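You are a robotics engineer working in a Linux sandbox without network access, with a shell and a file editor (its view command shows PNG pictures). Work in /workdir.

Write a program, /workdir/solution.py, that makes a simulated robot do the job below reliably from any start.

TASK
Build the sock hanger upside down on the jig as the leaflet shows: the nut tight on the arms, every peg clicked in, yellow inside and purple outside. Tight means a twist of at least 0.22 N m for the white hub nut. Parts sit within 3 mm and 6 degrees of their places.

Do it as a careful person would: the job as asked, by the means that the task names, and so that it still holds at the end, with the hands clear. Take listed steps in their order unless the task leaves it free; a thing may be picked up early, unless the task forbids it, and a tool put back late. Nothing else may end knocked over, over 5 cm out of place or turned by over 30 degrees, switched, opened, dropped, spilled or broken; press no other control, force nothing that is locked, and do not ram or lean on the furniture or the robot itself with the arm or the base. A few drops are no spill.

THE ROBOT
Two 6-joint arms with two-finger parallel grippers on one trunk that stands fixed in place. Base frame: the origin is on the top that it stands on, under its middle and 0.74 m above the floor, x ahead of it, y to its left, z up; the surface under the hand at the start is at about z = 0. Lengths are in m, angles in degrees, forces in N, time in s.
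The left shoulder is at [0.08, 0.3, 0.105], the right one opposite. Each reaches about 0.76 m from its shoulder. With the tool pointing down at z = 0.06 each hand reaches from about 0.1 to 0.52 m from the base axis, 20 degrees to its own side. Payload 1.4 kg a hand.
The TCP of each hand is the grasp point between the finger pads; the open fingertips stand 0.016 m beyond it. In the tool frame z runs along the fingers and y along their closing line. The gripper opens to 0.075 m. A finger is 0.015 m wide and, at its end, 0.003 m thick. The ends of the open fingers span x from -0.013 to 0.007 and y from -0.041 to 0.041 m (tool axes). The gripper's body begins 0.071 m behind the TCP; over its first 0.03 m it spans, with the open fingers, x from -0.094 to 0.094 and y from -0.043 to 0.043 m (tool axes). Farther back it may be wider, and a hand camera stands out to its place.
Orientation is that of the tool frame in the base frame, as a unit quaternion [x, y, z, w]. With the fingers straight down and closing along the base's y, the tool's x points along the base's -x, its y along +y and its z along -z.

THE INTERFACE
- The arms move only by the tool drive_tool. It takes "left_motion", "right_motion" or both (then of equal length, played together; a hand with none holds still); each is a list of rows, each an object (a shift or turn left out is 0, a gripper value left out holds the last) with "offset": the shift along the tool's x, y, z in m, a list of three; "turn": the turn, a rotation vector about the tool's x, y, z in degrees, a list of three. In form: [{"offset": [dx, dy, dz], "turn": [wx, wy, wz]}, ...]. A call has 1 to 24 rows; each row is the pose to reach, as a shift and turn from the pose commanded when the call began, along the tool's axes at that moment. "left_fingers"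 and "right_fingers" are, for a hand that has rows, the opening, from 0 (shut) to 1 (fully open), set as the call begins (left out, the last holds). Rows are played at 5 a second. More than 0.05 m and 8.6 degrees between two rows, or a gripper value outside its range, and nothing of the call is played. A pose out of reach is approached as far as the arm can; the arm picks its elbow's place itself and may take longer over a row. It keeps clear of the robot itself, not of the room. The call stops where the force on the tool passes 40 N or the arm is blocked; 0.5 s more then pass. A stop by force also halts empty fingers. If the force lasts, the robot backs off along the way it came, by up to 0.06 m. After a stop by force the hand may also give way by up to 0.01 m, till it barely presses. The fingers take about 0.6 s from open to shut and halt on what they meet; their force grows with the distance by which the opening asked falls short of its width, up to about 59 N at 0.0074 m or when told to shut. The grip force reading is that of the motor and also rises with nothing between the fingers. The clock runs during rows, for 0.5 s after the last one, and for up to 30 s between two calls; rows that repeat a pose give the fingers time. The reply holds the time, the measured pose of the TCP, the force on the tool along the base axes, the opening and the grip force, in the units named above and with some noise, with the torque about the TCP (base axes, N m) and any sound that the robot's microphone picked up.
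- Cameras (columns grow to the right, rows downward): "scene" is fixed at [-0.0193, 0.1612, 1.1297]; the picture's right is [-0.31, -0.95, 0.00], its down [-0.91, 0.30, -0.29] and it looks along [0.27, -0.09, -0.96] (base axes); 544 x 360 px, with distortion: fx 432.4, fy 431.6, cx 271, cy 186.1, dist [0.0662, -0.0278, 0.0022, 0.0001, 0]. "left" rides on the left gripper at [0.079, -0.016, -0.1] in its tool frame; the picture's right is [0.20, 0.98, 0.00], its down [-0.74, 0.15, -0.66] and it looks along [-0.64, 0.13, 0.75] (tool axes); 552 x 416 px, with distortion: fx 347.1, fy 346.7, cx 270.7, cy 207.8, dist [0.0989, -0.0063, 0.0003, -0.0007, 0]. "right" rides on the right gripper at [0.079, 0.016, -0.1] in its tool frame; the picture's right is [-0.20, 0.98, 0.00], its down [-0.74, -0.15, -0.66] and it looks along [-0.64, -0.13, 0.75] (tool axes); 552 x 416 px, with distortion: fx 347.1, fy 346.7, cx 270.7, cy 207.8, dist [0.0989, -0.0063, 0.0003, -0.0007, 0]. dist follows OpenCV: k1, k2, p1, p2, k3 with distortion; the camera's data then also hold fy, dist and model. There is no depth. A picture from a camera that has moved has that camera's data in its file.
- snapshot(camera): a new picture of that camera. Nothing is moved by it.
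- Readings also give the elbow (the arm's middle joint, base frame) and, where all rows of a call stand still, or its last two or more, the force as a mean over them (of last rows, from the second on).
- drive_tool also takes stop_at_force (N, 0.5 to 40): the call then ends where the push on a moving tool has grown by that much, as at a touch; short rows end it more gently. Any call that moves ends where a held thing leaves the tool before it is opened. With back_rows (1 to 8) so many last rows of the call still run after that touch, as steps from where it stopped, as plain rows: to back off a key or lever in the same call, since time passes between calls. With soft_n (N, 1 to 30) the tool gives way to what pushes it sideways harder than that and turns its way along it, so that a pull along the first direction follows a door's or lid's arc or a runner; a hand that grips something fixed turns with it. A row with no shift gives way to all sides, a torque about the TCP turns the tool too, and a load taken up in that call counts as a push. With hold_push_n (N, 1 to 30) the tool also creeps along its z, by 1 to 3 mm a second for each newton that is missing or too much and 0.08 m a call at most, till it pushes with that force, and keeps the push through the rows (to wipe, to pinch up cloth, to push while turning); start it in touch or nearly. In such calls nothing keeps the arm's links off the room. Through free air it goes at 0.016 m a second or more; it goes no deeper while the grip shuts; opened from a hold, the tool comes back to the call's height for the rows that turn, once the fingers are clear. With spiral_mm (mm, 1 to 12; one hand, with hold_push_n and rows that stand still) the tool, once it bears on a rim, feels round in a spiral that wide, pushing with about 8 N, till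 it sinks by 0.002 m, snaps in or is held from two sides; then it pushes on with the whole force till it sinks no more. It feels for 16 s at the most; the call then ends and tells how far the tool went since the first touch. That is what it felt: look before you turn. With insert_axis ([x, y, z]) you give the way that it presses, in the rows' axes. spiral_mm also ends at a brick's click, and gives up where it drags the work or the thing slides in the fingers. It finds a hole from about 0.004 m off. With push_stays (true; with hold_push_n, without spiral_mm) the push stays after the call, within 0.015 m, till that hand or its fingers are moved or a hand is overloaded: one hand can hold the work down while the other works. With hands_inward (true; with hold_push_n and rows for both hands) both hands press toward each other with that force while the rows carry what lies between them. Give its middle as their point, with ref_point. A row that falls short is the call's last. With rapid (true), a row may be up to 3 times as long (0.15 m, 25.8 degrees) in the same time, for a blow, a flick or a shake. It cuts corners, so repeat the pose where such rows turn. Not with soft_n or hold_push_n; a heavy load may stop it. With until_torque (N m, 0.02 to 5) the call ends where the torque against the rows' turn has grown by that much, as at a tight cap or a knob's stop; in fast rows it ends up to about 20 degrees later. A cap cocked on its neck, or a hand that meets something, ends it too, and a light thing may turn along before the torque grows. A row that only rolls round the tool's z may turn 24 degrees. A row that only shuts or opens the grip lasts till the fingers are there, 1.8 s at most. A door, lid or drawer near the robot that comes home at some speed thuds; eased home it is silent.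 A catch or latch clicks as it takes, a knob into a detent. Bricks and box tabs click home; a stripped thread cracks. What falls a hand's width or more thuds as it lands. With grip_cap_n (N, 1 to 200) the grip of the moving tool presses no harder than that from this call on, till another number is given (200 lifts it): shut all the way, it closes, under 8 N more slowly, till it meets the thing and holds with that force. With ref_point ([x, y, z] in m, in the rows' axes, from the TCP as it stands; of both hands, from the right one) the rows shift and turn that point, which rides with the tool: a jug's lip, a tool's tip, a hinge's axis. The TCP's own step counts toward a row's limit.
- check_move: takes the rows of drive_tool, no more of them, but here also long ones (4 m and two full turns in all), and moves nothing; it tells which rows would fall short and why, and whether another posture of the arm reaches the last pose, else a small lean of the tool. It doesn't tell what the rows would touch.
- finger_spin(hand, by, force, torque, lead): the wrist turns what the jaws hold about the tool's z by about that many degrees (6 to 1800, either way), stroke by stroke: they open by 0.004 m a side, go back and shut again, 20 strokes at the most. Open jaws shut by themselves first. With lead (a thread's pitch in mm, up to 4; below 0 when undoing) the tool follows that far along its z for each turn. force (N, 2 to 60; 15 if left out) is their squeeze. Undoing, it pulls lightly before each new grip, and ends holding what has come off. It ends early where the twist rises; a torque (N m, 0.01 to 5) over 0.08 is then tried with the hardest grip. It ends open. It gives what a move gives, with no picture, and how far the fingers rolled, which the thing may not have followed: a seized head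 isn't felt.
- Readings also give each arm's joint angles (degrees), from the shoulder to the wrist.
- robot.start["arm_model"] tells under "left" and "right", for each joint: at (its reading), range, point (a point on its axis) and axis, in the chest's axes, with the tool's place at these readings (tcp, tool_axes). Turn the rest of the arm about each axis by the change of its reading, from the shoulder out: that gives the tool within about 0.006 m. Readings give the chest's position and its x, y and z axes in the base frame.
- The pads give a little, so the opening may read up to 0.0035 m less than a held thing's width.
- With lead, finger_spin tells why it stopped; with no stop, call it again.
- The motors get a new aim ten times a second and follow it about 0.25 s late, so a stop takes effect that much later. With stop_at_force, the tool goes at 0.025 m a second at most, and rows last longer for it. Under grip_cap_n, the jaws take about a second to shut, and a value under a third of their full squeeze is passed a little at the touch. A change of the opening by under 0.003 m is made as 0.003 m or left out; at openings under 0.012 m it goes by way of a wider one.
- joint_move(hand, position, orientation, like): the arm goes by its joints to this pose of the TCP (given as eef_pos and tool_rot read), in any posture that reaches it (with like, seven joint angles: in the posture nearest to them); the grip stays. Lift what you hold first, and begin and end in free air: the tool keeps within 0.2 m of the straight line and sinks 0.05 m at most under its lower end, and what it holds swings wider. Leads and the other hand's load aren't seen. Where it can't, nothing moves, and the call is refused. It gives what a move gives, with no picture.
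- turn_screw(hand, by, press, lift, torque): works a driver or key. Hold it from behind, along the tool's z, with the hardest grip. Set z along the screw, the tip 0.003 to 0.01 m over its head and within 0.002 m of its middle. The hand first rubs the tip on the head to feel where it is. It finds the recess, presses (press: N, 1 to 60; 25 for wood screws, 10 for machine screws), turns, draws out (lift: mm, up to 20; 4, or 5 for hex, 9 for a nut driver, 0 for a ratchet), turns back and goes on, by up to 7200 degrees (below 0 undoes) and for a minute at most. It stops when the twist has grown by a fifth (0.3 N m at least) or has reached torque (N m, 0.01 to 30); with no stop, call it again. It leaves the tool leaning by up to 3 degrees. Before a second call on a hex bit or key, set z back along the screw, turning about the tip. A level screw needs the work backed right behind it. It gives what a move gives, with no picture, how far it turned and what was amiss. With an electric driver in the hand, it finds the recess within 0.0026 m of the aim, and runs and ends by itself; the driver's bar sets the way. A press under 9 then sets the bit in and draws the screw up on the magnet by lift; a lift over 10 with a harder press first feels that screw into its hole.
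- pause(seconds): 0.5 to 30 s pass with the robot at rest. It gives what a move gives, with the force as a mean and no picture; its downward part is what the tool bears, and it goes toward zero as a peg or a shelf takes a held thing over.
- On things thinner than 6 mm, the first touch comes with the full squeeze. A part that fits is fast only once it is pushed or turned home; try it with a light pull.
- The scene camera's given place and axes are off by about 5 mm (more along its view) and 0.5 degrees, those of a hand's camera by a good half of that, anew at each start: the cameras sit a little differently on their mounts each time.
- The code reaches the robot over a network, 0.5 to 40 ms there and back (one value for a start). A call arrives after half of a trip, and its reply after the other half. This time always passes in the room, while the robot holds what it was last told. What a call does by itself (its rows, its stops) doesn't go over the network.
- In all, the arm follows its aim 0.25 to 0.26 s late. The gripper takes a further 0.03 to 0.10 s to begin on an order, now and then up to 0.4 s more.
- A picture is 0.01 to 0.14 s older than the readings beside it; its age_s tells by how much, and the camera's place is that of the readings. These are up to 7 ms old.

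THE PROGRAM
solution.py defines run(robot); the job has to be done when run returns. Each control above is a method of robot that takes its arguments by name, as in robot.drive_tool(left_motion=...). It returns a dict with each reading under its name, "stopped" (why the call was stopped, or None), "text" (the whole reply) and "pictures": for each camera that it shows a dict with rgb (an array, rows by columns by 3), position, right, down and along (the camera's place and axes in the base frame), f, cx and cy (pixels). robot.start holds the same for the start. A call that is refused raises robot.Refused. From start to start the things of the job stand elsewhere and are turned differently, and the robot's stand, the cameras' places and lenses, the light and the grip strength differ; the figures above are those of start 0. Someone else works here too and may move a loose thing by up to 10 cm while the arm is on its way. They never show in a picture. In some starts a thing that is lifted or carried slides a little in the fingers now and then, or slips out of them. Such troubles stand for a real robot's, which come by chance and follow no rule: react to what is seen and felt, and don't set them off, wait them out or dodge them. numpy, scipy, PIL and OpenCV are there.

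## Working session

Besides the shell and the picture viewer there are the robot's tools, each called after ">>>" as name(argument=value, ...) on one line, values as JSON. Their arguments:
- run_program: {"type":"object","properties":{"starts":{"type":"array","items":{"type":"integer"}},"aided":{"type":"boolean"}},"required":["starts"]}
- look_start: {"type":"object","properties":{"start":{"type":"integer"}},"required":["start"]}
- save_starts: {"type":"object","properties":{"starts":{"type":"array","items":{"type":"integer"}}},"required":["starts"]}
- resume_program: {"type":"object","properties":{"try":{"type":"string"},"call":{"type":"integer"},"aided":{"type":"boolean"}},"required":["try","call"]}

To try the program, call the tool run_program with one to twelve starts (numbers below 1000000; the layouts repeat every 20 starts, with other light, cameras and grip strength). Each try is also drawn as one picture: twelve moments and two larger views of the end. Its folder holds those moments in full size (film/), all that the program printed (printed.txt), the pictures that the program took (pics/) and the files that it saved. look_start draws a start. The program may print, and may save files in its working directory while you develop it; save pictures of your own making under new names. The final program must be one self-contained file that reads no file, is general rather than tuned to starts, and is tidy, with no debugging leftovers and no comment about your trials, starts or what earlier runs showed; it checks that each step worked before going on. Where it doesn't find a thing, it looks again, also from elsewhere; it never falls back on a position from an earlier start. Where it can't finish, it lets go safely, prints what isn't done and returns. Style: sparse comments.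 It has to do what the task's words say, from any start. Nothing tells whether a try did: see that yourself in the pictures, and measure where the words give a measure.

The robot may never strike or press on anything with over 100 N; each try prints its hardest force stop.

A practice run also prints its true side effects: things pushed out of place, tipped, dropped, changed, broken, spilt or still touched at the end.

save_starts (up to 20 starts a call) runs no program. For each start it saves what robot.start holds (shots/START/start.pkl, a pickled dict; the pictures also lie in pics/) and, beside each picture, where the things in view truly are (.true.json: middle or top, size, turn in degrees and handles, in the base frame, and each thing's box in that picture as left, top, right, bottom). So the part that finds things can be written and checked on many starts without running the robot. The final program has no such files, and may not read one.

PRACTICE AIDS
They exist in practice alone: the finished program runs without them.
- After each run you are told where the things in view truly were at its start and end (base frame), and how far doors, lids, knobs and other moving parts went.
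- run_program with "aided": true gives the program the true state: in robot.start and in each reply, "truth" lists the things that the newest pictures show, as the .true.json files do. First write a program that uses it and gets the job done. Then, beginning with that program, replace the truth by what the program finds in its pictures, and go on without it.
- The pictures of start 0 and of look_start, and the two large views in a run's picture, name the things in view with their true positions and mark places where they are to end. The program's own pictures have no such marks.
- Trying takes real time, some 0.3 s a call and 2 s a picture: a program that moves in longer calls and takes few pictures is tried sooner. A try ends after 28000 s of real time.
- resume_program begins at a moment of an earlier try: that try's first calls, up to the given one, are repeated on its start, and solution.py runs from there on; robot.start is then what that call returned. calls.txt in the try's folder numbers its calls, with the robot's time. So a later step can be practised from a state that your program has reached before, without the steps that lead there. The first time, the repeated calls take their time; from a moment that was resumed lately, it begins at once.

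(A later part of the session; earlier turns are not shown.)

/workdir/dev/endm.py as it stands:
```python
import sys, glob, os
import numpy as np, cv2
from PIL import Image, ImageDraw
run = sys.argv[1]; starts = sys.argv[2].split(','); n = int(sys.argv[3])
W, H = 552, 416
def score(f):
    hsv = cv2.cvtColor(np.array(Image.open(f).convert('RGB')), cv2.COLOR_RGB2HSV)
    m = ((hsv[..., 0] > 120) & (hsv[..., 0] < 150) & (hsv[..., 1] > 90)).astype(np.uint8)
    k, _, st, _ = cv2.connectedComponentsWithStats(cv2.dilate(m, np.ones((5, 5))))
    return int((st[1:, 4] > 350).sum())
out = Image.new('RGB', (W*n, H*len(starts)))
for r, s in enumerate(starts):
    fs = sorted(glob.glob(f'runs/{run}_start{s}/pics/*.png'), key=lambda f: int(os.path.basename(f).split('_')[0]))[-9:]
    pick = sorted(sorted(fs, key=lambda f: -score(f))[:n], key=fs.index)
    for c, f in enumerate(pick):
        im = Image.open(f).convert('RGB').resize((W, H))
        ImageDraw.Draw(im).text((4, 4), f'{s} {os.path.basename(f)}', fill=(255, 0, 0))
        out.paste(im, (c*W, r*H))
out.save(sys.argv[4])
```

>>> run_program(starts=[321,324,325,327,330,332])

```text
start 321: the program ran to its end; ended at 1916 s after 1196 calls; force stops 0; side effects: none; picture: runs/063_start321/film.png
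truly, at the start (base frame, m): hanger arm middle [0.173, 0.436, 0.008], turned 9.0 degrees; hanger arm middle [0.568, 0.54, 0.008], turned -101.0 degrees; hanger arm middle [0.151, 0.611, 0.008], turned -166.0 degrees; hanger arm middle [0.44, 0.564, 0.008], turned 97.0 degrees; hanger arm middle [0.244, 0.705, 0.008], turned -20.0 degrees; hanger arm middle [0.363, 0.608, 0.008], turned -89.0 degrees; white hub nut middle [0.237, -0.116, 0.011], turned 29.0 degrees; yellow hanger peg middle [0.277, 0.11, 0.037], turned -90.0 degrees; yellow hanger peg middle [0.325, 0.06, 0.037], turned -90.0 degrees; yellow hanger peg middle [0.277, 0.01, 0.037], turned -90.0 degrees; yellow hanger peg middle [0.325, -0.04, 0.037], turned -90.0 degrees; yellow hanger peg middle [0.373, 0.06, 0.037], turned -90.0 degrees; yellow hanger peg middle [0.373, 0.01, 0.037], turned -90.0 degrees; purple hanger peg middle [0.277, 0.06, 0.037], turned -90.0 degrees; purple hanger peg middle [0.277, -0.04, 0.037], turned -90.0 degrees; purple hanger peg middle [0.325, 0.11, 0.037], turned -90.0 degrees
truly, at the end (base frame, m): hanger hub middle [0.391, 0.35, 0.062], turned -90.0 degrees; hanger arm middle [0.457, 0.312, 0.078], turned -30.0 degrees; hanger arm middle [0.324, 0.312, 0.078], turned -150.0 degrees; hanger arm middle [0.391, 0.273, 0.078], turned -90.0 degrees; hanger arm middle [0.457, 0.388, 0.078], turned 30.0 degrees; hanger arm middle [0.391, 0.427, 0.078], turned 90.0 degrees; hanger arm middle [0.324, 0.389, 0.078], turned 151.0 degrees; white hub nut middle [0.391, 0.35, 0.096], turned 93.0 degrees; yellow hanger peg middle [0.321, 0.391, 0.106], turned -30.0 degrees; yellow hanger peg middle [0.391, 0.43, 0.107], turned -90.0 degrees; yellow hanger peg middle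 [0.46, 0.31, 0.106], turned -31.0 degrees; yellow hanger peg middle [0.46, 0.389, 0.106], turned 28.0 degrees; yellow hanger peg middle [0.321, 0.311, 0.106], turned 30.0 degrees; yellow hanger peg middle [0.391, 0.27, 0.106], turned -90.0 degrees; purple hanger peg middle [0.281, 0.413, 0.106], turned -31.0 degrees; purple hanger peg middle [0.5, 0.287, 0.106], turned -33.0 degrees
The sock hanger is built, true to 1.1 mm.

start 324: the program ran to its end; ended at 2487 s after 1562 calls; force stops 0; side effects: none; picture: runs/063_start324/film.png
truly, at the start (base frame, m): hanger hub middle [0.434, -0.271, 0.041], turned -78.0 degrees; hanger arm middle [0.282, 0.274, 0.008], turned 119.0 degrees; hanger arm middle [0.25, 0.372, 0.008], turned -9.0 degrees; hanger arm middle [0.124, 0.215, 0.008], turned 90.0 degrees; hanger arm middle [0.506, 0.335, 0.008], turned -169.0 degrees; hanger arm middle [0.44, 0.242, 0.008], turned 1.0 degrees; hanger arm middle [0.381, 0.455, 0.008], turned 10.0 degrees; white hub nut middle [0.65, -0.242, 0.011], turned -3.0 degrees; yellow hanger peg middle [0.277, -0.19, 0.037], turned -90.0 degrees; yellow hanger peg middle [0.325, -0.24, 0.037], turned -90.0 degrees; yellow hanger peg middle [0.277, -0.29, 0.037], turned -90.0 degrees; yellow hanger peg middle [0.325, -0.34, 0.037], turned -90.0 degrees; yellow hanger peg middle [0.373, -0.24, 0.037], turned -90.0 degrees; yellow hanger peg middle [0.373, -0.29, 0.037], turned -90.0 degrees; purple hanger peg middle [0.277, -0.24, 0.037], turned -90.0 degrees; purple hanger peg middle [0.277, -0.34, 0.037], turned -90.0 degrees
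truly, at the end (base frame, m): hanger hub middle [0.39, 0.05, 0.062], turned -90.0 degrees; hanger arm middle [0.391, 0.126, 0.078], turned 90.0 degrees; hanger arm middle [0.457, 0.087, 0.078], turned 30.0 degrees; hanger arm middle [0.323, 0.011, 0.078], turned -149.0 degrees; hanger arm middle [0.324, 0.088, 0.078], turned 150.0 degrees; hanger arm middle [0.456, 0.011, 0.078], turned -30.0 degrees; hanger arm middle [0.39, -0.027, 0.078], turned -90.0 degrees; white hub nut middle [0.39, 0.05, 0.096], turned 3.0 degrees; yellow hanger peg middle [0.46, 0.089, 0.106], turned 28.0 degrees; yellow hanger peg middle [0.321, 0.01, 0.106], turned -149.0 degrees; yellow hanger peg middle [0.391, 0.13, 0.107], turned -91.0 degrees; yellow hanger peg middle [0.39, -0.03, 0.106], turned -90.0 degrees; yellow hanger peg middle [0.322, 0.09, 0.106], turned -29.0 degrees; yellow hanger peg middle [0.459, 0.01, 0.106], turned -30.0 degrees; purple hanger peg middle [0.392, 0.176, 0.107], turned -91.0 degrees; purple hanger peg middle [0.39, -0.076, 0.107], turned -91.0 degrees
The sock hanger is built, true to 1.5 mm.

start 325: the program ran to its end; ended at 2096 s after 1296 calls; force stops 0; side effects: none; picture: runs/063_start325/film.png
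truly, at the start (base frame, m): hanger hub middle [0.395, -0.145, 0.056], turned -90.0 degrees; hanger arm middle [0.134, 0.287, 0.008], turned -96.0 degrees; hanger arm middle [0.105, 0.43, 0.008], turned 164.0 degrees; hanger arm middle [0.456, 0.228, 0.008], turned 80.0 degrees; hanger arm middle [0.492, 0.422, 0.008], turned -166.0 degrees; hanger arm middle [0.39, 0.458, 0.008], turned -94.0 degrees; white hub nut middle [0.439, -0.283, 0.011], turned 136.0 degrees; yellow hanger peg middle [0.225, -0.19, 0.037], turned -90.0 degrees; yellow hanger peg middle [0.177, -0.24, 0.037], turned -90.0 degrees; yellow hanger peg middle [0.225, -0.29, 0.037], turned -90.0 degrees; yellow hanger peg middle [0.273, -0.19, 0.037], turned -90.0 degrees; yellow hanger peg middle [0.273, -0.24, 0.037], turned -90.0 degrees; purple hanger peg middle [0.177, -0.29, 0.037], turned -90.0 degrees; purple hanger peg middle [0.225, -0.14, 0.037], turned -90.0 degrees; purple hanger peg middle [0.225, -0.24, 0.037], turned -90.0 degrees; purple hanger peg middle [0.273, -0.14, 0.037], turned -90.0 degrees
truly, at the end (base frame, m): hanger hub middle [0.29, 0.099, 0.062], turned -90.0 degrees; hanger arm middle [0.289, 0.022, 0.078], turned -90.0 degrees; hanger arm middle [0.357, 0.06, 0.078], turned -30.0 degrees; hanger arm middle [0.223, 0.062, 0.078], turned -151.0 degrees; hanger arm middle [0.224, 0.138, 0.078], turned 150.0 degrees; white hub nut middle [0.29, 0.099, 0.096], turned -178.0 degrees; yellow hanger peg middle [0.359, 0.139, 0.106], turned 30.0 degrees; yellow hanger peg middle [0.289, 0.019, 0.106], turned -90.0 degrees; yellow hanger peg middle [0.221, 0.061, 0.107], turned -150.0 degrees; yellow hanger peg middle [0.221, 0.14, 0.106], turned -30.0 degrees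; yellow hanger peg middle [0.359, 0.059, 0.106], turned -29.0 degrees; purple hanger peg middle [0.399, 0.163, 0.106], turned 30.0 degrees; purple hanger peg middle [0.399, 0.035, 0.106], turned -30.0 degrees; purple hanger peg middle [0.18, 0.038, 0.107], turned -152.0 degrees; purple hanger peg middle [0.289, -0.027, 0.107], turned -90.0 degrees; purple hanger peg middle [0.182, 0.163, 0.107], turned -30.0 degrees
The sock hanger is built, true to 1.6 mm.

start 327: the program ran to its end; ended at 2002 s after 1254 calls; force stops 1, the hardest at 40 N; side effects: none; picture: runs/063_start327/film.png
truly, at the start (base frame, m): hanger hub middle [0.524, -0.078, 0.041], turned -130.0 degrees; hanger arm middle [0.191, 0.523, 0.008], turned 95.0 degrees; hanger arm middle [0.319, 0.293, 0.008], turned 23.0 degrees; hanger arm middle [0.156, 0.066, 0.008], turned 64.0 degrees; hanger arm middle [0.242, 0.44, 0.008], turned -75.0 degrees; hanger arm middle [0.389, 0.437, 0.008], turned -82.0 degrees; hanger arm middle [0.482, 0.346, 0.008], turned 0.0 degrees; white hub nut middle [0.528, -0.29, 0.011], turned -3.0 degrees; yellow hanger peg middle [0.227, -0.14, 0.037], turned -90.0 degrees; yellow hanger peg middle [0.275, -0.19, 0.037], turned -90.0 degrees; yellow hanger peg middle [0.227, -0.24, 0.037], turned -90.0 degrees; yellow hanger peg middle [0.275, -0.29, 0.037], turned -90.0 degrees; yellow hanger peg middle [0.323, -0.19, 0.037], turned -90.0 degrees; yellow hanger peg middle [0.323, -0.24, 0.037], turned -90.0 degrees; purple hanger peg middle [0.227, -0.19, 0.037], turned -90.0 degrees; purple hanger peg middle [0.227, -0.29, 0.037], turned -90.0 degrees
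truly, at the end (base frame, m): hanger hub middle [0.34, 0.1, 0.062], turned 90.0 degrees; hanger arm middle [0.34, 0.023, 0.078], turned -90.0 degrees; hanger arm middle [0.407, 0.139, 0.078], turned 31.0 degrees; hanger arm middle [0.274, 0.138, 0.078], turned 151.0 degrees; hanger arm middle [0.34, 0.176, 0.078], turned 91.0 degrees; hanger arm middle [0.274, 0.062, 0.078], turned -150.0 degrees; hanger arm middle [0.407, 0.061, 0.078], turned -29.0 degrees; white hub nut middle [0.34, 0.1, 0.096], turned 46.0 degrees; yellow hanger peg middle [0.34, 0.179, 0.106], turned -89.0 degrees; yellow hanger peg middle [0.409, 0.14, 0.106], turned 30.0 degrees; yellow hanger peg middle [0.271, 0.06, 0.106], turned -150.0 degrees; yellow hanger peg middle [0.34, 0.02, 0.106], turned -89.0 degrees; yellow hanger peg middle [0.271, 0.14, 0.106], turned -29.0 degrees; yellow hanger peg middle [0.409, 0.06, 0.106], turned -30.0 degrees; purple hanger peg middle [0.449, 0.163, 0.106], turned 30.0 degrees; purple hanger peg middle [0.231, 0.037, 0.107], turned -151.0 degrees
The sock hanger is built, true to 1.2 mm.

start 330: the program ran to its end; ended at 1875 s after 1193 calls; force stops 0; side effects: none; picture: runs/063_start330/film.png
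truly, at the start (base frame, m): hanger hub middle [0.615, -0.246, 0.041], turned -144.0 degrees; hanger arm middle [0.437, 0.386, 0.008], turned 135.0 degrees; hanger arm middle [0.213, 0.179, 0.008], turned -14.0 degrees; hanger arm middle [0.551, 0.343, 0.008], turned -121.0 degrees; hanger arm middle [0.292, 0.331, 0.008], turned -163.0 degrees; hanger arm middle [0.352, 0.486, 0.008], turned 104.0 degrees; hanger arm middle [0.584, 0.536, 0.008], turned 52.0 degrees; white hub nut middle [0.155, -0.12, 0.011], turned -22.0 degrees; yellow hanger peg middle [0.277, -0.09, 0.037], turned -90.0 degrees; yellow hanger peg middle [0.325, -0.14, 0.037], turned -90.0 degrees; yellow hanger peg middle [0.277, -0.19, 0.037], turned -90.0 degrees; yellow hanger peg middle [0.325, -0.24, 0.037], turned -90.0 degrees; yellow hanger peg middle [0.373, -0.14, 0.037], turned -90.0 degrees; yellow hanger peg middle [0.373, -0.19, 0.037], turned -90.0 degrees; purple hanger peg middle [0.277, -0.14, 0.037], turned -90.0 degrees; purple hanger peg middle [0.277, -0.24, 0.037], turned -90.0 degrees
truly, at the end (base frame, m): hanger hub middle [0.39, 0.149, 0.062], turned 90.0 degrees; hanger arm middle [0.323, 0.111, 0.078], turned -150.0 degrees; hanger arm middle [0.389, 0.073, 0.078], turned -91.0 degrees; hanger arm middle [0.324, 0.187, 0.078], turned 151.0 degrees; hanger arm middle [0.39, 0.226, 0.078], turned 90.0 degrees; hanger arm middle [0.456, 0.187, 0.078], turned 29.0 degrees; hanger arm middle [0.457, 0.111, 0.078], turned -30.0 degrees; white hub nut middle [0.39, 0.149, 0.096], turned -5.0 degrees; yellow hanger peg middle [0.39, 0.23, 0.106], turned -90.0 degrees; yellow hanger peg middle [0.459, 0.189, 0.106], turned 29.0 degrees; yellow hanger peg middle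 [0.459, 0.109, 0.106], turned -30.0 degrees; yellow hanger peg middle [0.389, 0.07, 0.106], turned -90.0 degrees; yellow hanger peg middle [0.321, 0.189, 0.106], turned -30.0 degrees; yellow hanger peg middle [0.321, 0.109, 0.106], turned -149.0 degrees; purple hanger peg middle [0.499, 0.211, 0.106], turned 29.0 degrees; purple hanger peg middle [0.281, 0.087, 0.106], turned -153.0 degrees
The sock hanger is built, true to 1.4 mm.

start 332: the program ran to its end; ended at 2060 s after 1305 calls; force stops 0; side effects: none; picture: runs/063_start332/film.png
truly, at the start (base frame, m): hanger hub middle [0.163, 0.217, 0.041], turned -79.0 degrees; hanger arm middle [0.182, 0.289, 0.008], turned 113.0 degrees; hanger arm middle [0.578, 0.472, 0.008], turned -79.0 degrees; hanger arm middle [0.448, 0.496, 0.008], turned -80.0 degrees; hanger arm middle [0.087, 0.494, 0.008], turned -30.0 degrees; hanger arm middle [0.51, 0.521, 0.008], turned -95.0 degrees; white hub nut middle [0.515, -0.148, 0.011], turned 139.0 degrees; yellow hanger peg middle [0.277, 0.01, 0.037], turned -90.0 degrees; yellow hanger peg middle [0.325, -0.04, 0.037], turned -90.0 degrees; yellow hanger peg middle [0.277, -0.09, 0.037], turned -90.0 degrees; yellow hanger peg middle [0.325, -0.14, 0.037], turned -90.0 degrees; yellow hanger peg middle [0.373, -0.04, 0.037], turned -90.0 degrees; yellow hanger peg middle [0.373, -0.09, 0.037], turned -90.0 degrees; purple hanger peg middle [0.277, -0.04, 0.037], turned -90.0 degrees; purple hanger peg middle [0.277, -0.14, 0.037], turned -90.0 degrees; purple hanger peg middle [0.325, 0.01, 0.037], turned -90.0 degrees
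truly, at the end (base frame, m): hanger hub middle [0.39, 0.249, 0.062], turned 90.0 degrees; hanger arm middle [0.391, 0.326, 0.078], turned 90.0 degrees; hanger arm middle [0.323, 0.211, 0.078], turned -149.0 degrees; hanger arm middle [0.457, 0.21, 0.078], turned -30.0 degrees; hanger arm middle [0.456, 0.288, 0.078], turned 31.0 degrees; hanger arm middle [0.39, 0.172, 0.078], turned -90.0 degrees; hanger arm middle [0.324, 0.288, 0.078], turned 150.0 degrees; white hub nut middle [0.39, 0.249, 0.096], turned 170.0 degrees; yellow hanger peg middle [0.391, 0.329, 0.106], turned -90.0 degrees; yellow hanger peg middle [0.321, 0.209, 0.106], turned -149.0 degrees; yellow hanger peg middle [0.321, 0.29, 0.106], turned -30.0 degrees; yellow hanger peg middle [0.459, 0.29, 0.106], turned 30.0 degrees; yellow hanger peg middle [0.39, 0.169, 0.106], turned -90.0 degrees; yellow hanger peg middle [0.46, 0.209, 0.106], turned -31.0 degrees; purple hanger peg middle [0.281, 0.313, 0.106], turned -31.0 degrees; purple hanger peg middle [0.499, 0.313, 0.106], turned 30.0 degrees
The sock hanger is built, true to 1.3 mm.
```

```bash
cd /workdir; python3 dev/endm.py 063 321,324,325 3 v/end_a.png; python3 dev/endm.py 063 327,330,332 3 v/end_b.png; sed -n 2596,2680p solution.py
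```

```text
        for hand, lean in itertools.product(self.hands, range(-40, 41, 10)):
            room = Room(hand, [world.nut, world.hub])
            grasp = next(pinches((0, 0, 0), direction(90), -UP, [lean], 34.4, floor=8))
            grips = [flat(0, 0, 0, -deg) @ grasp.tool for deg in turns[:36]]
            fine = [all(hand.solve(U)[1] > 4 for U in (T, T @ flat(0, 0, -STANDOFF, 0)))
                    and room.pose_clearance(shifted(T, -drop * UP), NUT_GAPE) > 0.002
                    for T in world.nut.pose @ grips] * 2
            for k, grip in enumerate(grips):
                sweep = min(10 * (fine[k:] + [False]).index(False) - 10, 165)
                options.append((sweep - 1.5 * abs(lean), hand, grip, sweep))
        _, hand, grip, sweep = max(options, key=lambda option: (option[3] > 20, option[0]))
        if sweep <= 20:
            raise Setback("the nut can't be reached for turning")
        return hand, grip, sweep

    def stroke(self, hand, start, sweep, firm):
        """Turn the nut until it resists; a firm stroke goes in small steps, up to full torque."""
        hand.set_fingers(0.0, rows=4, grip_cap_n=FULL_GRIP if firm else LIGHT_GRIP)
        if not firm:
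            with contextlib.suppress(Setback):
                self.swing(hand, start, 0, sweep, 1.0, until_torque=0.12)
                return False
            return True
        deg, torques, tight = 0, np.zeros(1), False
        while deg < sweep and not tight:
            deg += np.interp(torques[-1], (0.2, TIGHT), (3, 1))
            hand.push(self.about_stud(start, deg), self.world.nut.centre, [1, 1])
            torques = np.append(torques, hand.reply[f"{hand.side}_moment"][2])
            # A weak grip slips round the nut a little short of the full torque.
            tight = sum(torques >= TIGHT) >= 3 or sum(torques >= 0.8 * TIGHT) >= 12
        hand.push(self.about_stud(start, deg - torques[-1] * 6), self.world.nut.centre, [1, 1])
        return tight

    def screw(self):
        """Run the nut down onto the arms and tighten it."""
        nut, firm = self.world.nut, False
        hand, grip, sweep = self.stroke_plan()
        hand.travel(nut.pose @ grip @ flat(0, 0, -STANDOFF, 0), NUT_GAPE)
        self.look(hand)
        for _ in range(8 + 3200 // sweep):
            start = nut.pose @ grip
            hand.slide(start, 0.005)
            hand.settle(start, 0.001)
            try:
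                resisted = self.stroke(hand, start, sweep, firm)
            finally:
                hand.set_fingers(NUT_GAPE)
            self.swing(hand, start, wrap(heading(start[:3, 1]) - heading(hand.pose[:3, 1])), 0)
            hand.resync()
            nut.loosen(spread(0.1, 0.1, 1.5, 0.3, 0.3, 0))
            self.look(hand)
            if firm and resisted:
                break
            firm = resisted
        else:
            raise Setback("the nut does not come tight")
        hand.back_off()
        if self.nut_height() > ARM_HEIGHT / 1000 + 0.002:
            raise Setback("the nut binds above the arms")
        self.tight = True

    def skew(self, part):
        """How many degrees a part is turned in its seat; an arm is judged by its outer hole."""
        turn = inv(part.seat.local) @ part.local if part.kind is ARM else pose(part.local[:3, :3])
        return wrap(heading(apply(turn, (PEG_HOLES["purple"] / 1000, 0, 0))), 60)

    def strays(self):
        """How far (mm) each outer hole lies off its line, by the hub and by the jig."""
        own = np.radians([self.skew(arm) for arm in self.world.arms]) * PEG_HOLES["purple"]
        shared = math.radians(self.skew(self.world.hub)) * (PIN_RADIUS + PEG_HOLES["purple"])
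        return np.array([own, own + shared])

    def gauge(self, arm):
        self.world.hub.loosen(SEAT_PLAY[HUB] / 10)
        arm.loosen(SWING)
        self.sight(arm)
        return self.skew(arm)

    @contextlib.contextmanager
    def holding(self, peg):
        """Hold a mounted peg lightly for a while; gives the hand and its pose."""
        move = Planner(self.hands, peg).plan([Seat(peg, np.eye(4), 0.0, True)])
        if move is None:
            raise Setback(f"a {peg} can't be reached")
        hand, grasp = move.hand, move.grasp
```

View /workdir/v/end_a.png

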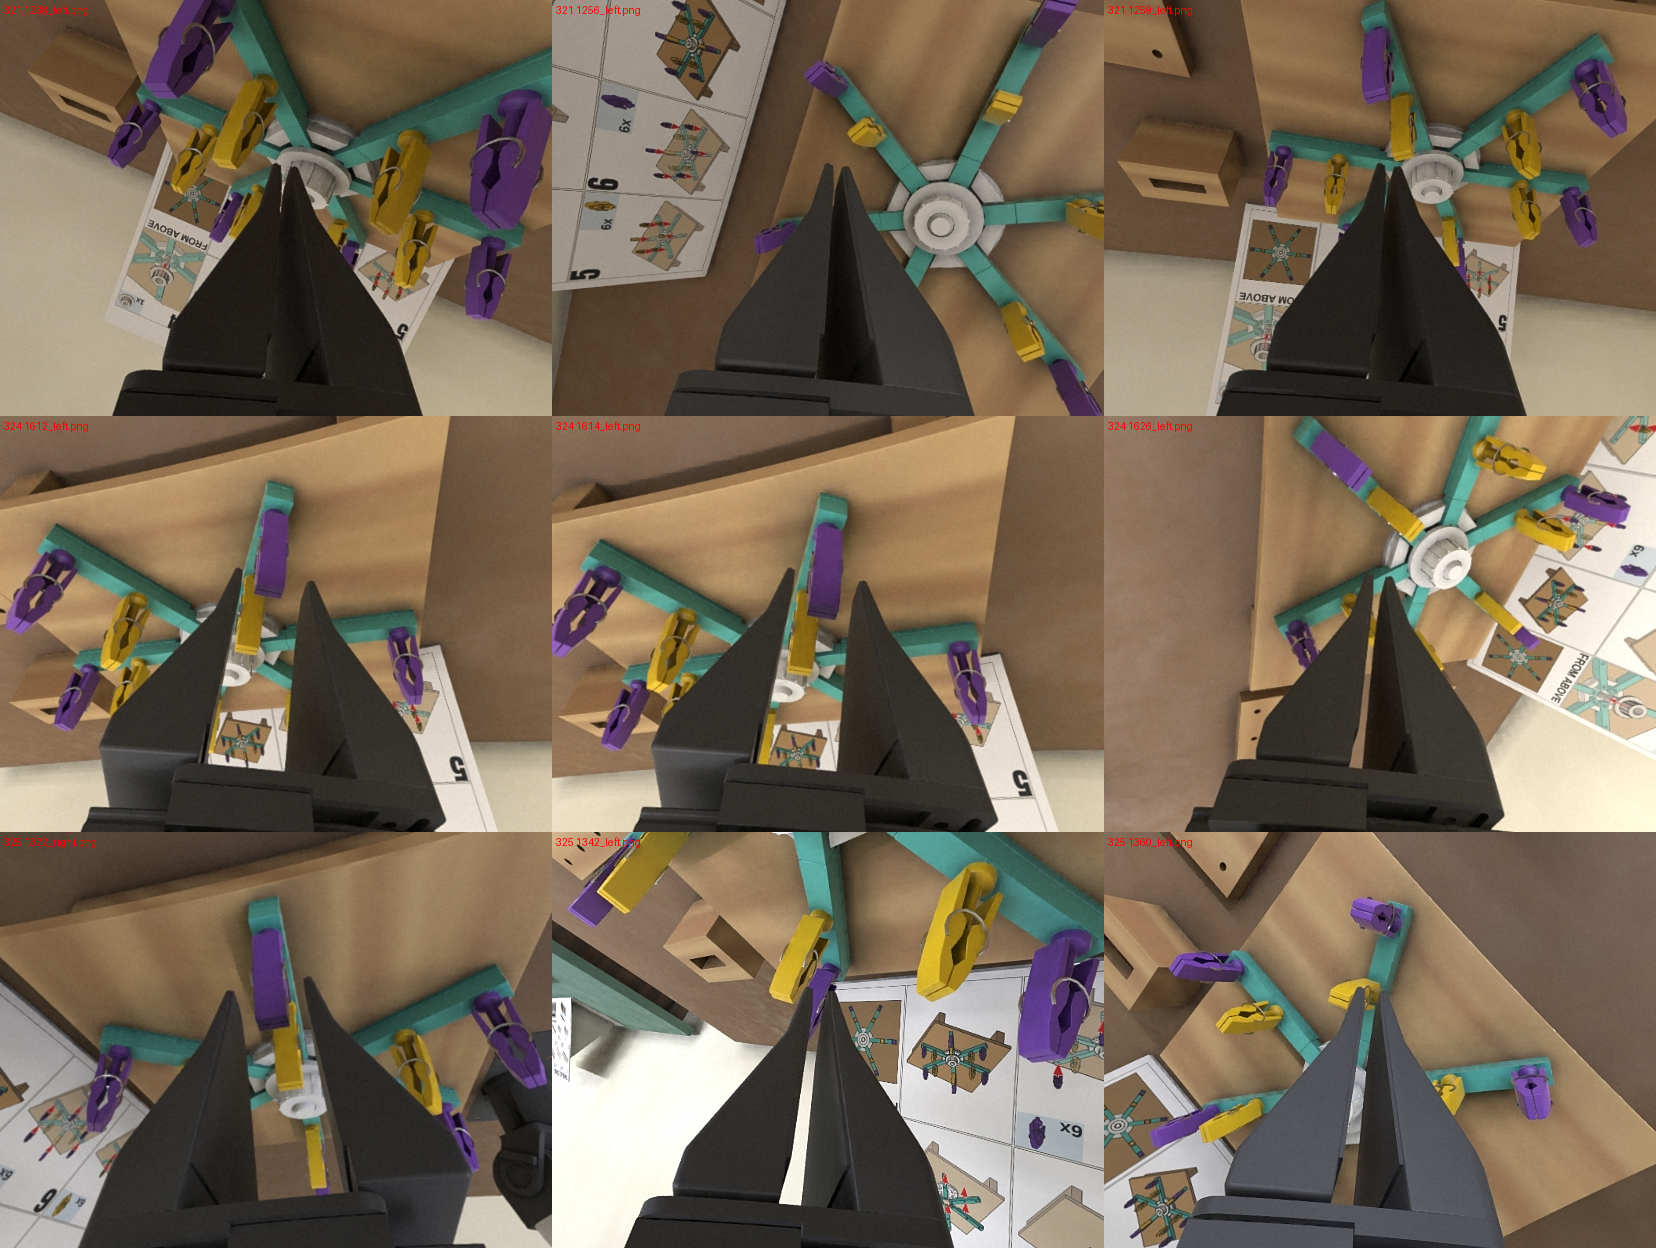

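View /workdir/v/end_b.png

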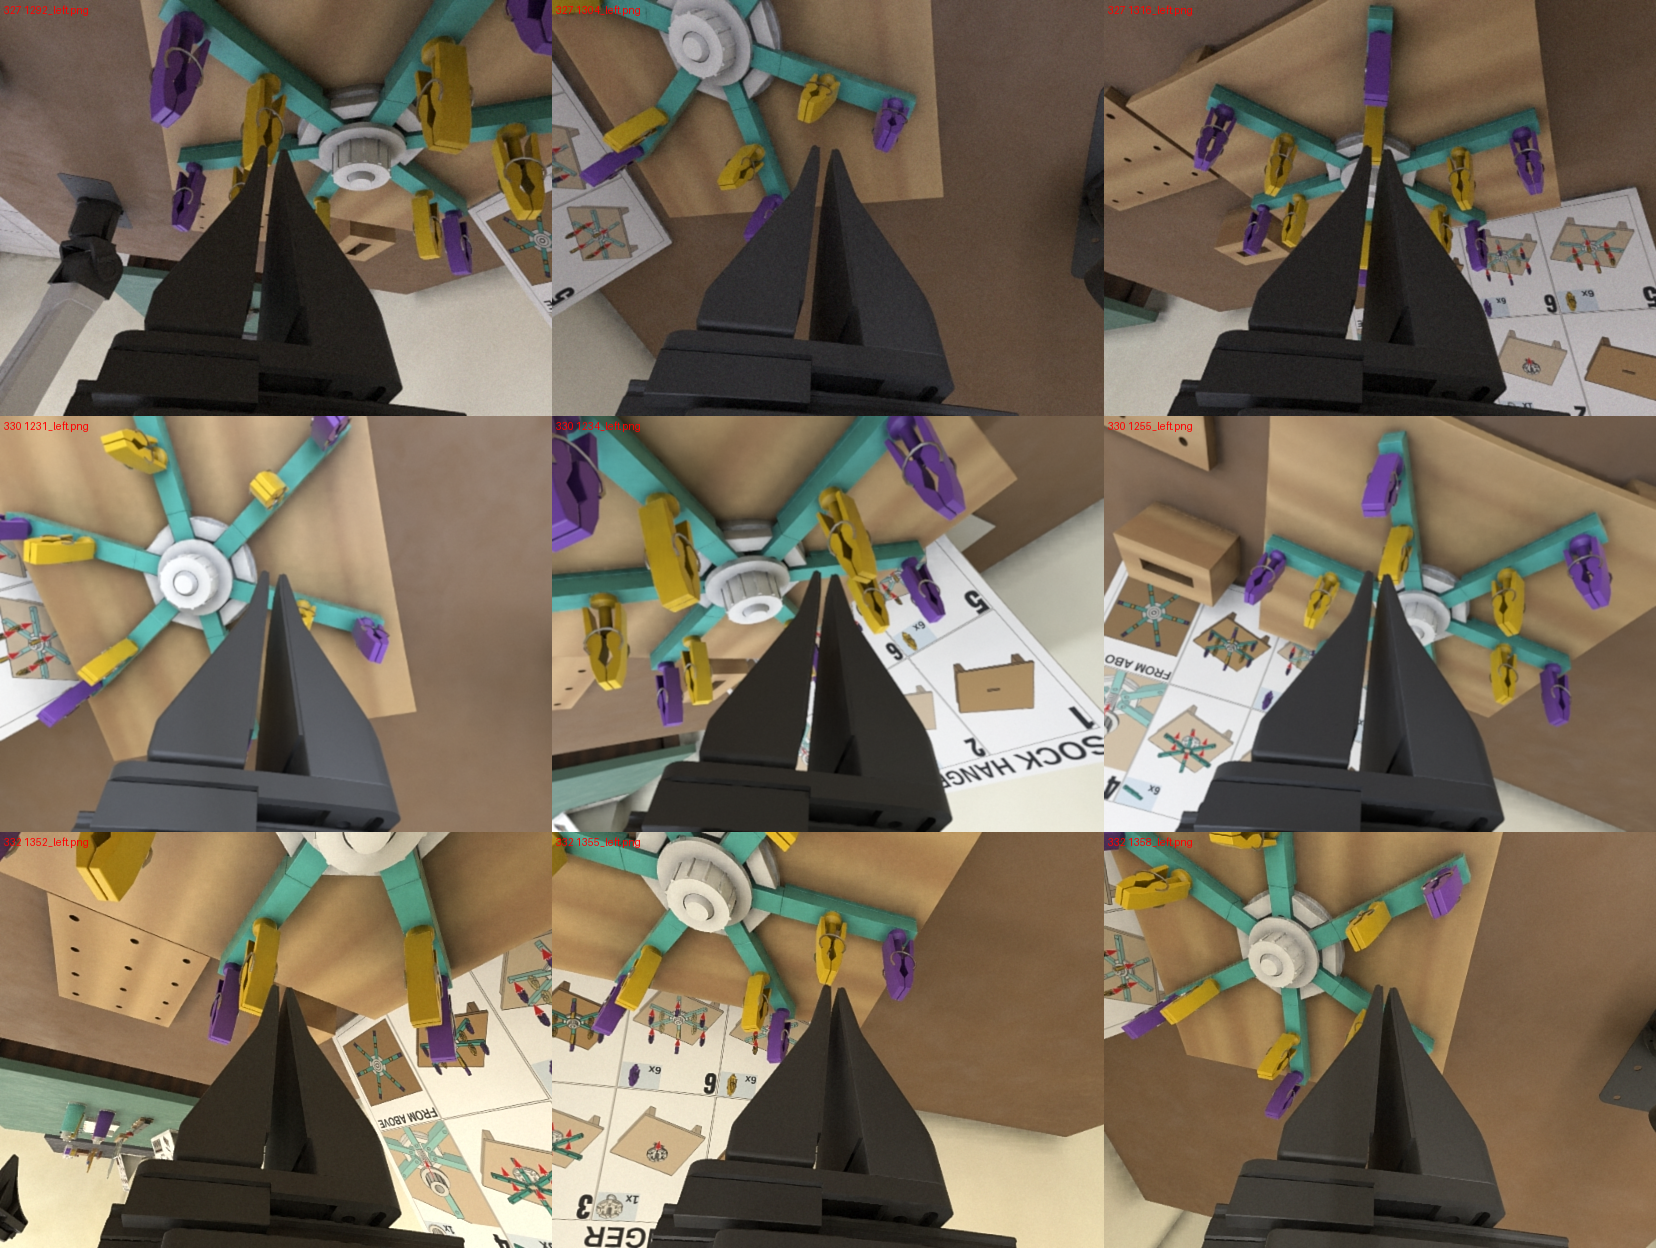

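```bash
cd /workdir && grep -n "#" solution.py | cut -c1-170; echo; grep -n "open(\|import \|print(\|truth\|pickle\|\.save\|imwrite" solution.py
```

```text
22:# ---------------------------------------------------------------- geometry
127:# -------------------------------------------------------------- kinematics
179:    folding = 68 + 0.4 * q[..., 2] - q[..., 3]  # a stretched arm can't fold its wrist all the way
197:# ------------------------------------------------------------------ shapes
198:# Solids are convex lofts through rings of corners; their sizes are in mm.
328:# ------------------------------------------------------------------ models
419:# ---------------------------------------------------------------- pictures
555:        stiffness = np.eye(7) / 0.3 ** 2  # the seventh unknown is the bloom of bright outlines
617:# ------------------------------------------------------- what is known where
1400:# ------------------------------------------------------------------ motion
1411:COMPLIANCE = np.array([0.74, 0.77, 0.74, 6.2, 7.0, 6.0])  # degrees per N m
1763:# ---------------------------------------------------------------- planning
2070:        # Leaning fingers hook over an arm's far edge, as it rolls when drawn by its middle.
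2148:# ------------------------------------------------------------ looking about
2150:# Azimuth towards the middle, radius, height, lean and roll of the tool.
2266:# ----------------------------------------------------------------- the job
2274:MOUTH = 0.003, 0.0086  # how high a peg stands that is in its hole but not clicked in
2278:TIGHT = 0.5  # N m as read, which includes up to 0.15 of joint friction
2349:        # A peg's outline is easily mistaken among the others, so it is measured over its seat.
2624:            # A weak grip slips round the nut a little short of the full torque.
2791:        # Tightening turns the hub to the end of its play, so it is set down halfway there.

6:import contextlib
7:import functools
8:import itertools
9:import math
10:from collections import namedtuple
12:import cv2
13:import numpy as np
14:from scipy.optimize import linear_sum_assignment
15:from scipy.sparse.csgraph import dijkstra
16:from scipy.spatial.transform import Rotation
2841:        print(f"Stopped: {trouble}.")
2845:        print(f"Not done: {', '.join(undone)}.")
2847:        print(f"The sock hanger is built, true to {abs(builder.strays()).max():.1f} mm.")
```

>>> run_program(starts=[336,339,346,349,353,354])

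```text
start 336: the program ran to its end; ended at 2066 s after 1321 calls; force stops 0; side effects: none; picture: runs/064_start336/film.png
truly, at the start (base frame, m): hanger hub middle [0.534, -0.187, 0.029], turned -163.0 degrees; hanger arm middle [0.327, 0.382, 0.008], turned 2.0 degrees; hanger arm middle [0.187, 0.233, 0.008], turned -32.0 degrees; hanger arm middle [0.179, 0.544, 0.008], turned -101.0 degrees; hanger arm middle [0.462, 0.318, 0.008], turned 177.0 degrees; hanger arm middle [0.435, 0.521, 0.008], turned 143.0 degrees; hanger arm middle [0.517, 0.507, 0.008], turned 87.0 degrees; white hub nut middle [0.154, -0.265, 0.011], turned 27.0 degrees; yellow hanger peg middle [0.277, -0.09, 0.037], turned -90.0 degrees; yellow hanger peg middle [0.325, -0.14, 0.037], turned -90.0 degrees; yellow hanger peg middle [0.277, -0.19, 0.037], turned -90.0 degrees; yellow hanger peg middle [0.325, -0.24, 0.037], turned -90.0 degrees; yellow hanger peg middle [0.373, -0.14, 0.037], turned -90.0 degrees; yellow hanger peg middle [0.373, -0.19, 0.037], turned -90.0 degrees; purple hanger peg middle [0.277, -0.14, 0.037], turned -90.0 degrees; purple hanger peg middle [0.277, -0.24, 0.037], turned -90.0 degrees
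truly, at the end (base frame, m): hanger hub middle [0.39, 0.15, 0.062], turned -90.0 degrees; hanger arm middle [0.39, 0.074, 0.078], turned -90.0 degrees; hanger arm middle [0.457, 0.188, 0.078], turned 30.0 degrees; hanger arm middle [0.324, 0.113, 0.078], turned -150.0 degrees; hanger arm middle [0.324, 0.189, 0.078], turned 150.0 degrees; hanger arm middle [0.391, 0.227, 0.078], turned 90.0 degrees; hanger arm middle [0.457, 0.112, 0.078], turned -30.0 degrees; white hub nut middle [0.39, 0.15, 0.096], turned 42.0 degrees; yellow hanger peg middle [0.391, 0.23, 0.107], turned -91.0 degrees; yellow hanger peg middle [0.46, 0.19, 0.106], turned 29.0 degrees; yellow hanger peg middle [0.459, 0.11, 0.106], turned -30.0 degrees; yellow hanger peg middle [0.39, 0.071, 0.106], turned -90.0 degrees; yellow hanger peg middle [0.321, 0.191, 0.106], turned -30.0 degrees; yellow hanger peg middle [0.321, 0.111, 0.107], turned -149.0 degrees; purple hanger peg middle [0.5, 0.213, 0.106], turned 30.0 degrees; purple hanger peg middle [0.281, 0.088, 0.106], turned -152.0 degrees
The sock hanger is built, true to 1.0 mm.

start 339: the program ran to its end; ended at 2340 s after 1409 calls; force stops 0; side effects: none; picture: runs/064_start339/film.png
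truly, at the start (base frame, m): hanger hub middle [0.532, -0.221, 0.055], turned -90.0 degrees; hanger arm middle [0.288, 0.412, 0.008], turned 112.0 degrees; hanger arm middle [0.454, 0.272, 0.008], turned -160.0 degrees; hanger arm middle [0.304, 0.171, 0.008], turned 176.0 degrees; hanger arm middle [0.553, 0.116, 0.008], turned 104.0 degrees; hanger arm middle [0.57, 0.337, 0.008], turned 95.0 degrees; hanger arm middle [0.209, 0.267, 0.008], turned -33.0 degrees; white hub nut middle [0.666, -0.25, 0.011], turned -151.0 degrees; yellow hanger peg middle [0.277, -0.24, 0.037], turned -90.0 degrees; yellow hanger peg middle [0.325, -0.29, 0.037], turned -90.0 degrees; yellow hanger peg middle [0.277, -0.34, 0.037], turned -90.0 degrees; yellow hanger peg middle [0.325, -0.39, 0.037], turned -90.0 degrees; yellow hanger peg middle [0.373, -0.29, 0.037], turned -90.0 degrees; yellow hanger peg middle [0.373, -0.34, 0.037], turned -90.0 degrees; purple hanger peg middle [0.277, -0.29, 0.037], turned -90.0 degrees; purple hanger peg middle [0.277, -0.39, 0.037], turned -90.0 degrees
truly, at the end (base frame, m): hanger hub middle [0.39, -0.001, 0.062], turned -90.0 degrees; hanger arm middle [0.324, -0.039, 0.078], turned -150.0 degrees; hanger arm middle [0.391, 0.076, 0.078], turned 90.0 degrees; hanger arm middle [0.458, 0.037, 0.078], turned 29.0 degrees; hanger arm middle [0.325, 0.038, 0.078], turned 150.0 degrees; hanger arm middle [0.39, -0.077, 0.078], turned -91.0 degrees; hanger arm middle [0.457, -0.039, 0.078], turned -30.0 degrees; white hub nut middle [0.39, -0.001, 0.096], turned -149.0 degrees; yellow hanger peg middle [0.461, 0.039, 0.107], turned -150.0 degrees; yellow hanger peg middle [0.389, -0.08, 0.106], turned -91.0 degrees; yellow hanger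 peg middle [0.322, 0.04, 0.106], turned -30.0 degrees; yellow hanger peg middle [0.391, 0.08, 0.106], turned 91.0 degrees; yellow hanger peg middle [0.321, -0.04, 0.106], turned -149.0 degrees; purple hanger peg middle [0.392, 0.126, 0.106], turned -91.0 degrees; purple hanger peg middle [0.282, -0.063, 0.106], turned 30.0 degrees; purple hanger peg middle [0.389, -0.127, 0.106], turned -91.0 degrees
The sock hanger is built, true to 1.8 mm.

start 346: the program ran to its end; ended at 2138 s after 1307 calls; force stops 0; side effects: none; picture: runs/064_start346/film.png
truly, at the start (base frame, m): hanger hub middle [0.184, -0.183, 0.041], turned 32.0 degrees; hanger arm middle [0.276, 0.284, 0.008], turned 27.0 degrees; hanger arm middle [0.624, 0.404, 0.008], turned -35.0 degrees; hanger arm middle [0.328, 0.415, 0.008], turned 124.0 degrees; hanger arm middle [0.534, 0.553, 0.008], turned 26.0 degrees; hanger arm middle [0.678, 0.3, 0.008], turned -154.0 degrees; hanger arm middle [0.773, 0.269, 0.008], turned -128.0 degrees; white hub nut middle [0.213, -0.233, 0.011], turned -131.0 degrees; yellow hanger peg middle [0.203, 0.094, 0.037], turned -135.0 degrees; yellow hanger peg middle [0.202, 0.025, 0.037], turned -135.0 degrees; yellow hanger peg middle [0.132, 0.023, 0.037], turned -135.0 degrees; yellow hanger peg middle [0.235, -0.009, 0.037], turned -135.0 degrees; yellow hanger peg middle [0.2, -0.045, 0.037], turned -135.0 degrees; purple hanger peg middle [0.168, 0.059, 0.037], turned -135.0 degrees; purple hanger peg middle [0.097, -0.012, 0.037], turned -135.0 degrees; purple hanger peg middle [0.237, 0.06, 0.037], turned -135.0 degrees
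truly, at the end (base frame, m): hanger hub middle [0.453, 0.184, 0.062], turned 45.0 degrees; hanger arm middle [0.398, 0.131, 0.078], turned -136.0 degrees; hanger arm middle [0.526, 0.164, 0.078], turned -14.0 degrees; hanger arm middle [0.434, 0.258, 0.078], turned 104.0 degrees; hanger arm middle [0.506, 0.238, 0.078], turned 46.0 degrees; hanger arm middle [0.378, 0.204, 0.078], turned 165.0 degrees; hanger arm middle [0.472, 0.11, 0.078], turned -76.0 degrees; white hub nut middle [0.453, 0.184, 0.096], turned -79.0 degrees; yellow hanger peg middle [0.433, 0.262, 0.106], turned -76.0 degrees; yellow hanger peg middle [0.396, 0.129, 0.106], turned -136.0 degrees; yellow hanger peg middle [0.375, 0.205, 0.106], turned -15.0 degrees; yellow hanger peg middle [0.529, 0.163, 0.106], turned -15.0 degrees; yellow hanger peg middle [0.472, 0.107, 0.106], turned -76.0 degrees; yellow hanger peg middle [0.509, 0.241, 0.106], turned -135.0 degrees; purple hanger peg middle [0.362, 0.097, 0.106], turned -136.0 degrees; purple hanger peg middle [0.331, 0.217, 0.106], turned 166.0 degrees
The sock hanger is built, true to 1.8 mm.

start 349: the program ran to its end; ended at 2412 s after 1433 calls; force stops 0; side effects: none; picture: runs/064_start349/film.png
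truly, at the start (base frame, m): hanger hub middle [0.183, -0.238, 0.041], turned 47.0 degrees; hanger arm middle [0.533, 0.587, 0.008], turned 167.0 degrees; hanger arm middle [0.643, 0.494, 0.008], turned -110.0 degrees; hanger arm middle [0.622, 0.308, 0.008], turned 139.0 degrees; hanger arm middle [0.335, 0.501, 0.008], turned 108.0 degrees; hanger arm middle [0.725, 0.23, 0.008], turned -141.0 degrees; hanger arm middle [0.782, 0.352, 0.008], turned 55.0 degrees; white hub nut middle [0.086, -0.146, 0.011], turned -43.0 degrees; yellow hanger peg middle [0.203, 0.094, 0.037], turned -135.0 degrees; yellow hanger peg middle [0.202, 0.025, 0.037], turned -135.0 degrees; yellow hanger peg middle [0.132, 0.023, 0.037], turned -135.0 degrees; yellow hanger peg middle [0.131, -0.046, 0.037], turned -135.0 degrees; yellow hanger peg middle [0.235, -0.009, 0.037], turned -135.0 degrees; yellow hanger peg middle [0.2, -0.045, 0.037], turned -135.0 degrees; purple hanger peg middle [0.168, 0.059, 0.037], turned -135.0 degrees; purple hanger peg middle [0.097, -0.012, 0.037], turned -135.0 degrees
truly, at the end (base frame, m): hanger hub middle [0.453, 0.183, 0.062], turned -135.0 degrees; hanger arm middle [0.398, 0.129, 0.078], turned -135.0 degrees; hanger arm middle [0.506, 0.238, 0.078], turned 45.0 degrees; hanger arm middle [0.378, 0.203, 0.078], turned 165.0 degrees; hanger arm middle [0.432, 0.257, 0.078], turned 105.0 degrees; hanger arm middle [0.526, 0.163, 0.078], turned -16.0 degrees; hanger arm middle [0.473, 0.109, 0.078], turned -75.0 degrees; white hub nut middle [0.453, 0.183, 0.096], turned 60.0 degrees; yellow hanger peg middle [0.396, 0.126, 0.106], turned -135.0 degrees; yellow hanger peg middle [0.432, 0.261, 0.106], turned -75.0 degrees; yellow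 hanger peg middle [0.375, 0.204, 0.106], turned -15.0 degrees; yellow hanger peg middle [0.529, 0.162, 0.106], turned -17.0 degrees; yellow hanger peg middle [0.509, 0.24, 0.106], turned -135.0 degrees; yellow hanger peg middle [0.474, 0.106, 0.106], turned -75.0 degrees; purple hanger peg middle [0.363, 0.094, 0.107], turned -136.0 degrees; purple hanger peg middle [0.573, 0.15, 0.106], turned -15.0 degrees
The sock hanger is built, true to 1.3 mm.

start 353: the program ran to its end; ended at 2056 s after 1319 calls; force stops 0; side effects: none; picture: runs/064_start353/film.png
truly, at the start (base frame, m): hanger hub middle [0.454, -0.235, 0.029], turned -27.0 degrees; hanger arm middle [0.202, 0.29, 0.008], turned -133.0 degrees; hanger arm middle [0.288, 0.421, 0.008], turned -85.0 degrees; hanger arm middle [0.348, 0.449, 0.008], turned -86.0 degrees; hanger arm middle [0.43, 0.293, 0.008], turned 8.0 degrees; hanger arm middle [0.476, 0.516, 0.008], turned 101.0 degrees; hanger arm middle [0.556, 0.384, 0.008], turned 60.0 degrees; white hub nut middle [0.679, -0.189, 0.011], turned 166.0 degrees; yellow hanger peg middle [0.277, -0.14, 0.037], turned -90.0 degrees; yellow hanger peg middle [0.325, -0.19, 0.037], turned -90.0 degrees; yellow hanger peg middle [0.277, -0.24, 0.037], turned -90.0 degrees; yellow hanger peg middle [0.325, -0.29, 0.037], turned -90.0 degrees; yellow hanger peg middle [0.373, -0.19, 0.037], turned -90.0 degrees; yellow hanger peg middle [0.373, -0.24, 0.037], turned -90.0 degrees; purple hanger peg middle [0.277, -0.19, 0.037], turned -90.0 degrees; purple hanger peg middle [0.277, -0.29, 0.037], turned -90.0 degrees
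truly, at the end (base frame, m): hanger hub middle [0.39, 0.1, 0.062], turned 89.0 degrees; hanger arm middle [0.391, 0.178, 0.078], turned 90.0 degrees; hanger arm middle [0.324, 0.063, 0.078], turned -151.0 degrees; hanger arm middle [0.325, 0.14, 0.078], turned 149.0 degrees; hanger arm middle [0.389, 0.024, 0.078], turned -91.0 degrees; hanger arm middle [0.458, 0.138, 0.078], turned 29.0 degrees; hanger arm middle [0.457, 0.061, 0.078], turned -31.0 degrees; white hub nut middle [0.39, 0.1, 0.096], turned -180.0 degrees; yellow hanger peg middle [0.392, 0.181, 0.106], turned -91.0 degrees; yellow hanger peg middle [0.461, 0.139, 0.107], turned 28.0 degrees; yellow hanger peg middle [0.322, 0.141, 0.106], turned -31.0 degrees; yellow hanger peg middle [0.389, 0.02, 0.107], turned -91.0 degrees; yellow hanger peg middle [0.321, 0.062, 0.106], turned -150.0 degrees; yellow hanger peg middle [0.46, 0.059, 0.106], turned -30.0 degrees; purple hanger peg middle [0.283, 0.165, 0.107], turned -30.0 degrees; purple hanger peg middle [0.392, 0.227, 0.106], turned 89.0 degrees
The sock hanger is built, true to 2.1 mm.

start 354: the program ran to its end; ended at 2287 s after 1427 calls; force stops 0; side effects: none; picture: runs/064_start354/film.png
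truly, at the start (base frame, m): hanger hub middle [0.571, -0.184, 0.029], turned -80.0 degrees; hanger arm middle [0.13, 0.046, 0.008], turned 84.0 degrees; hanger arm middle [0.312, 0.427, 0.008], turned -22.0 degrees; hanger arm middle [0.244, 0.271, 0.008], turned -135.0 degrees; hanger arm middle [0.339, 0.296, 0.008], turned 102.0 degrees; hanger arm middle [0.546, 0.375, 0.008], turned 136.0 degrees; hanger arm middle [0.445, 0.333, 0.008], turned 86.0 degrees; white hub nut middle [0.166, -0.366, 0.011], turned -131.0 degrees; yellow hanger peg middle [0.277, -0.19, 0.037], turned -90.0 degrees; yellow hanger peg middle [0.325, -0.24, 0.037], turned -90.0 degrees; yellow hanger peg middle [0.277, -0.29, 0.037], turned -90.0 degrees; yellow hanger peg middle [0.325, -0.34, 0.037], turned -90.0 degrees; yellow hanger peg middle [0.373, -0.24, 0.037], turned -90.0 degrees; yellow hanger peg middle [0.373, -0.29, 0.037], turned -90.0 degrees; purple hanger peg middle [0.277, -0.24, 0.037], turned -90.0 degrees; purple hanger peg middle [0.277, -0.34, 0.037], turned -90.0 degrees
truly, at the end (base frame, m): hanger hub middle [0.39, 0.049, 0.062], turned -90.0 degrees; hanger arm middle [0.456, 0.088, 0.078], turned 31.0 degrees; hanger arm middle [0.39, -0.027, 0.078], turned -90.0 degrees; hanger arm middle [0.389, 0.126, 0.078], turned 91.0 degrees; hanger arm middle [0.323, 0.011, 0.078], turned -150.0 degrees; hanger arm middle [0.323, 0.088, 0.078], turned 150.0 degrees; hanger arm middle [0.457, 0.011, 0.078], turned -29.0 degrees; white hub nut middle [0.39, 0.049, 0.096], turned -158.0 degrees; yellow hanger peg middle [0.459, 0.089, 0.106], turned 29.0 degrees; yellow hanger peg middle [0.32, 0.009, 0.106], turned -148.0 degrees; yellow hanger peg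 middle [0.39, -0.03, 0.106], turned -89.0 degrees; yellow hanger peg middle [0.389, 0.129, 0.106], turned -85.0 degrees; yellow hanger peg middle [0.32, 0.089, 0.106], turned -30.0 degrees; yellow hanger peg middle [0.46, 0.01, 0.106], turned -29.0 degrees; purple hanger peg middle [0.39, 0.175, 0.107], turned -91.0 degrees; purple hanger peg middle [0.28, 0.112, 0.106], turned -30.0 degrees
The sock hanger is built, true to 1.5 mm.
```

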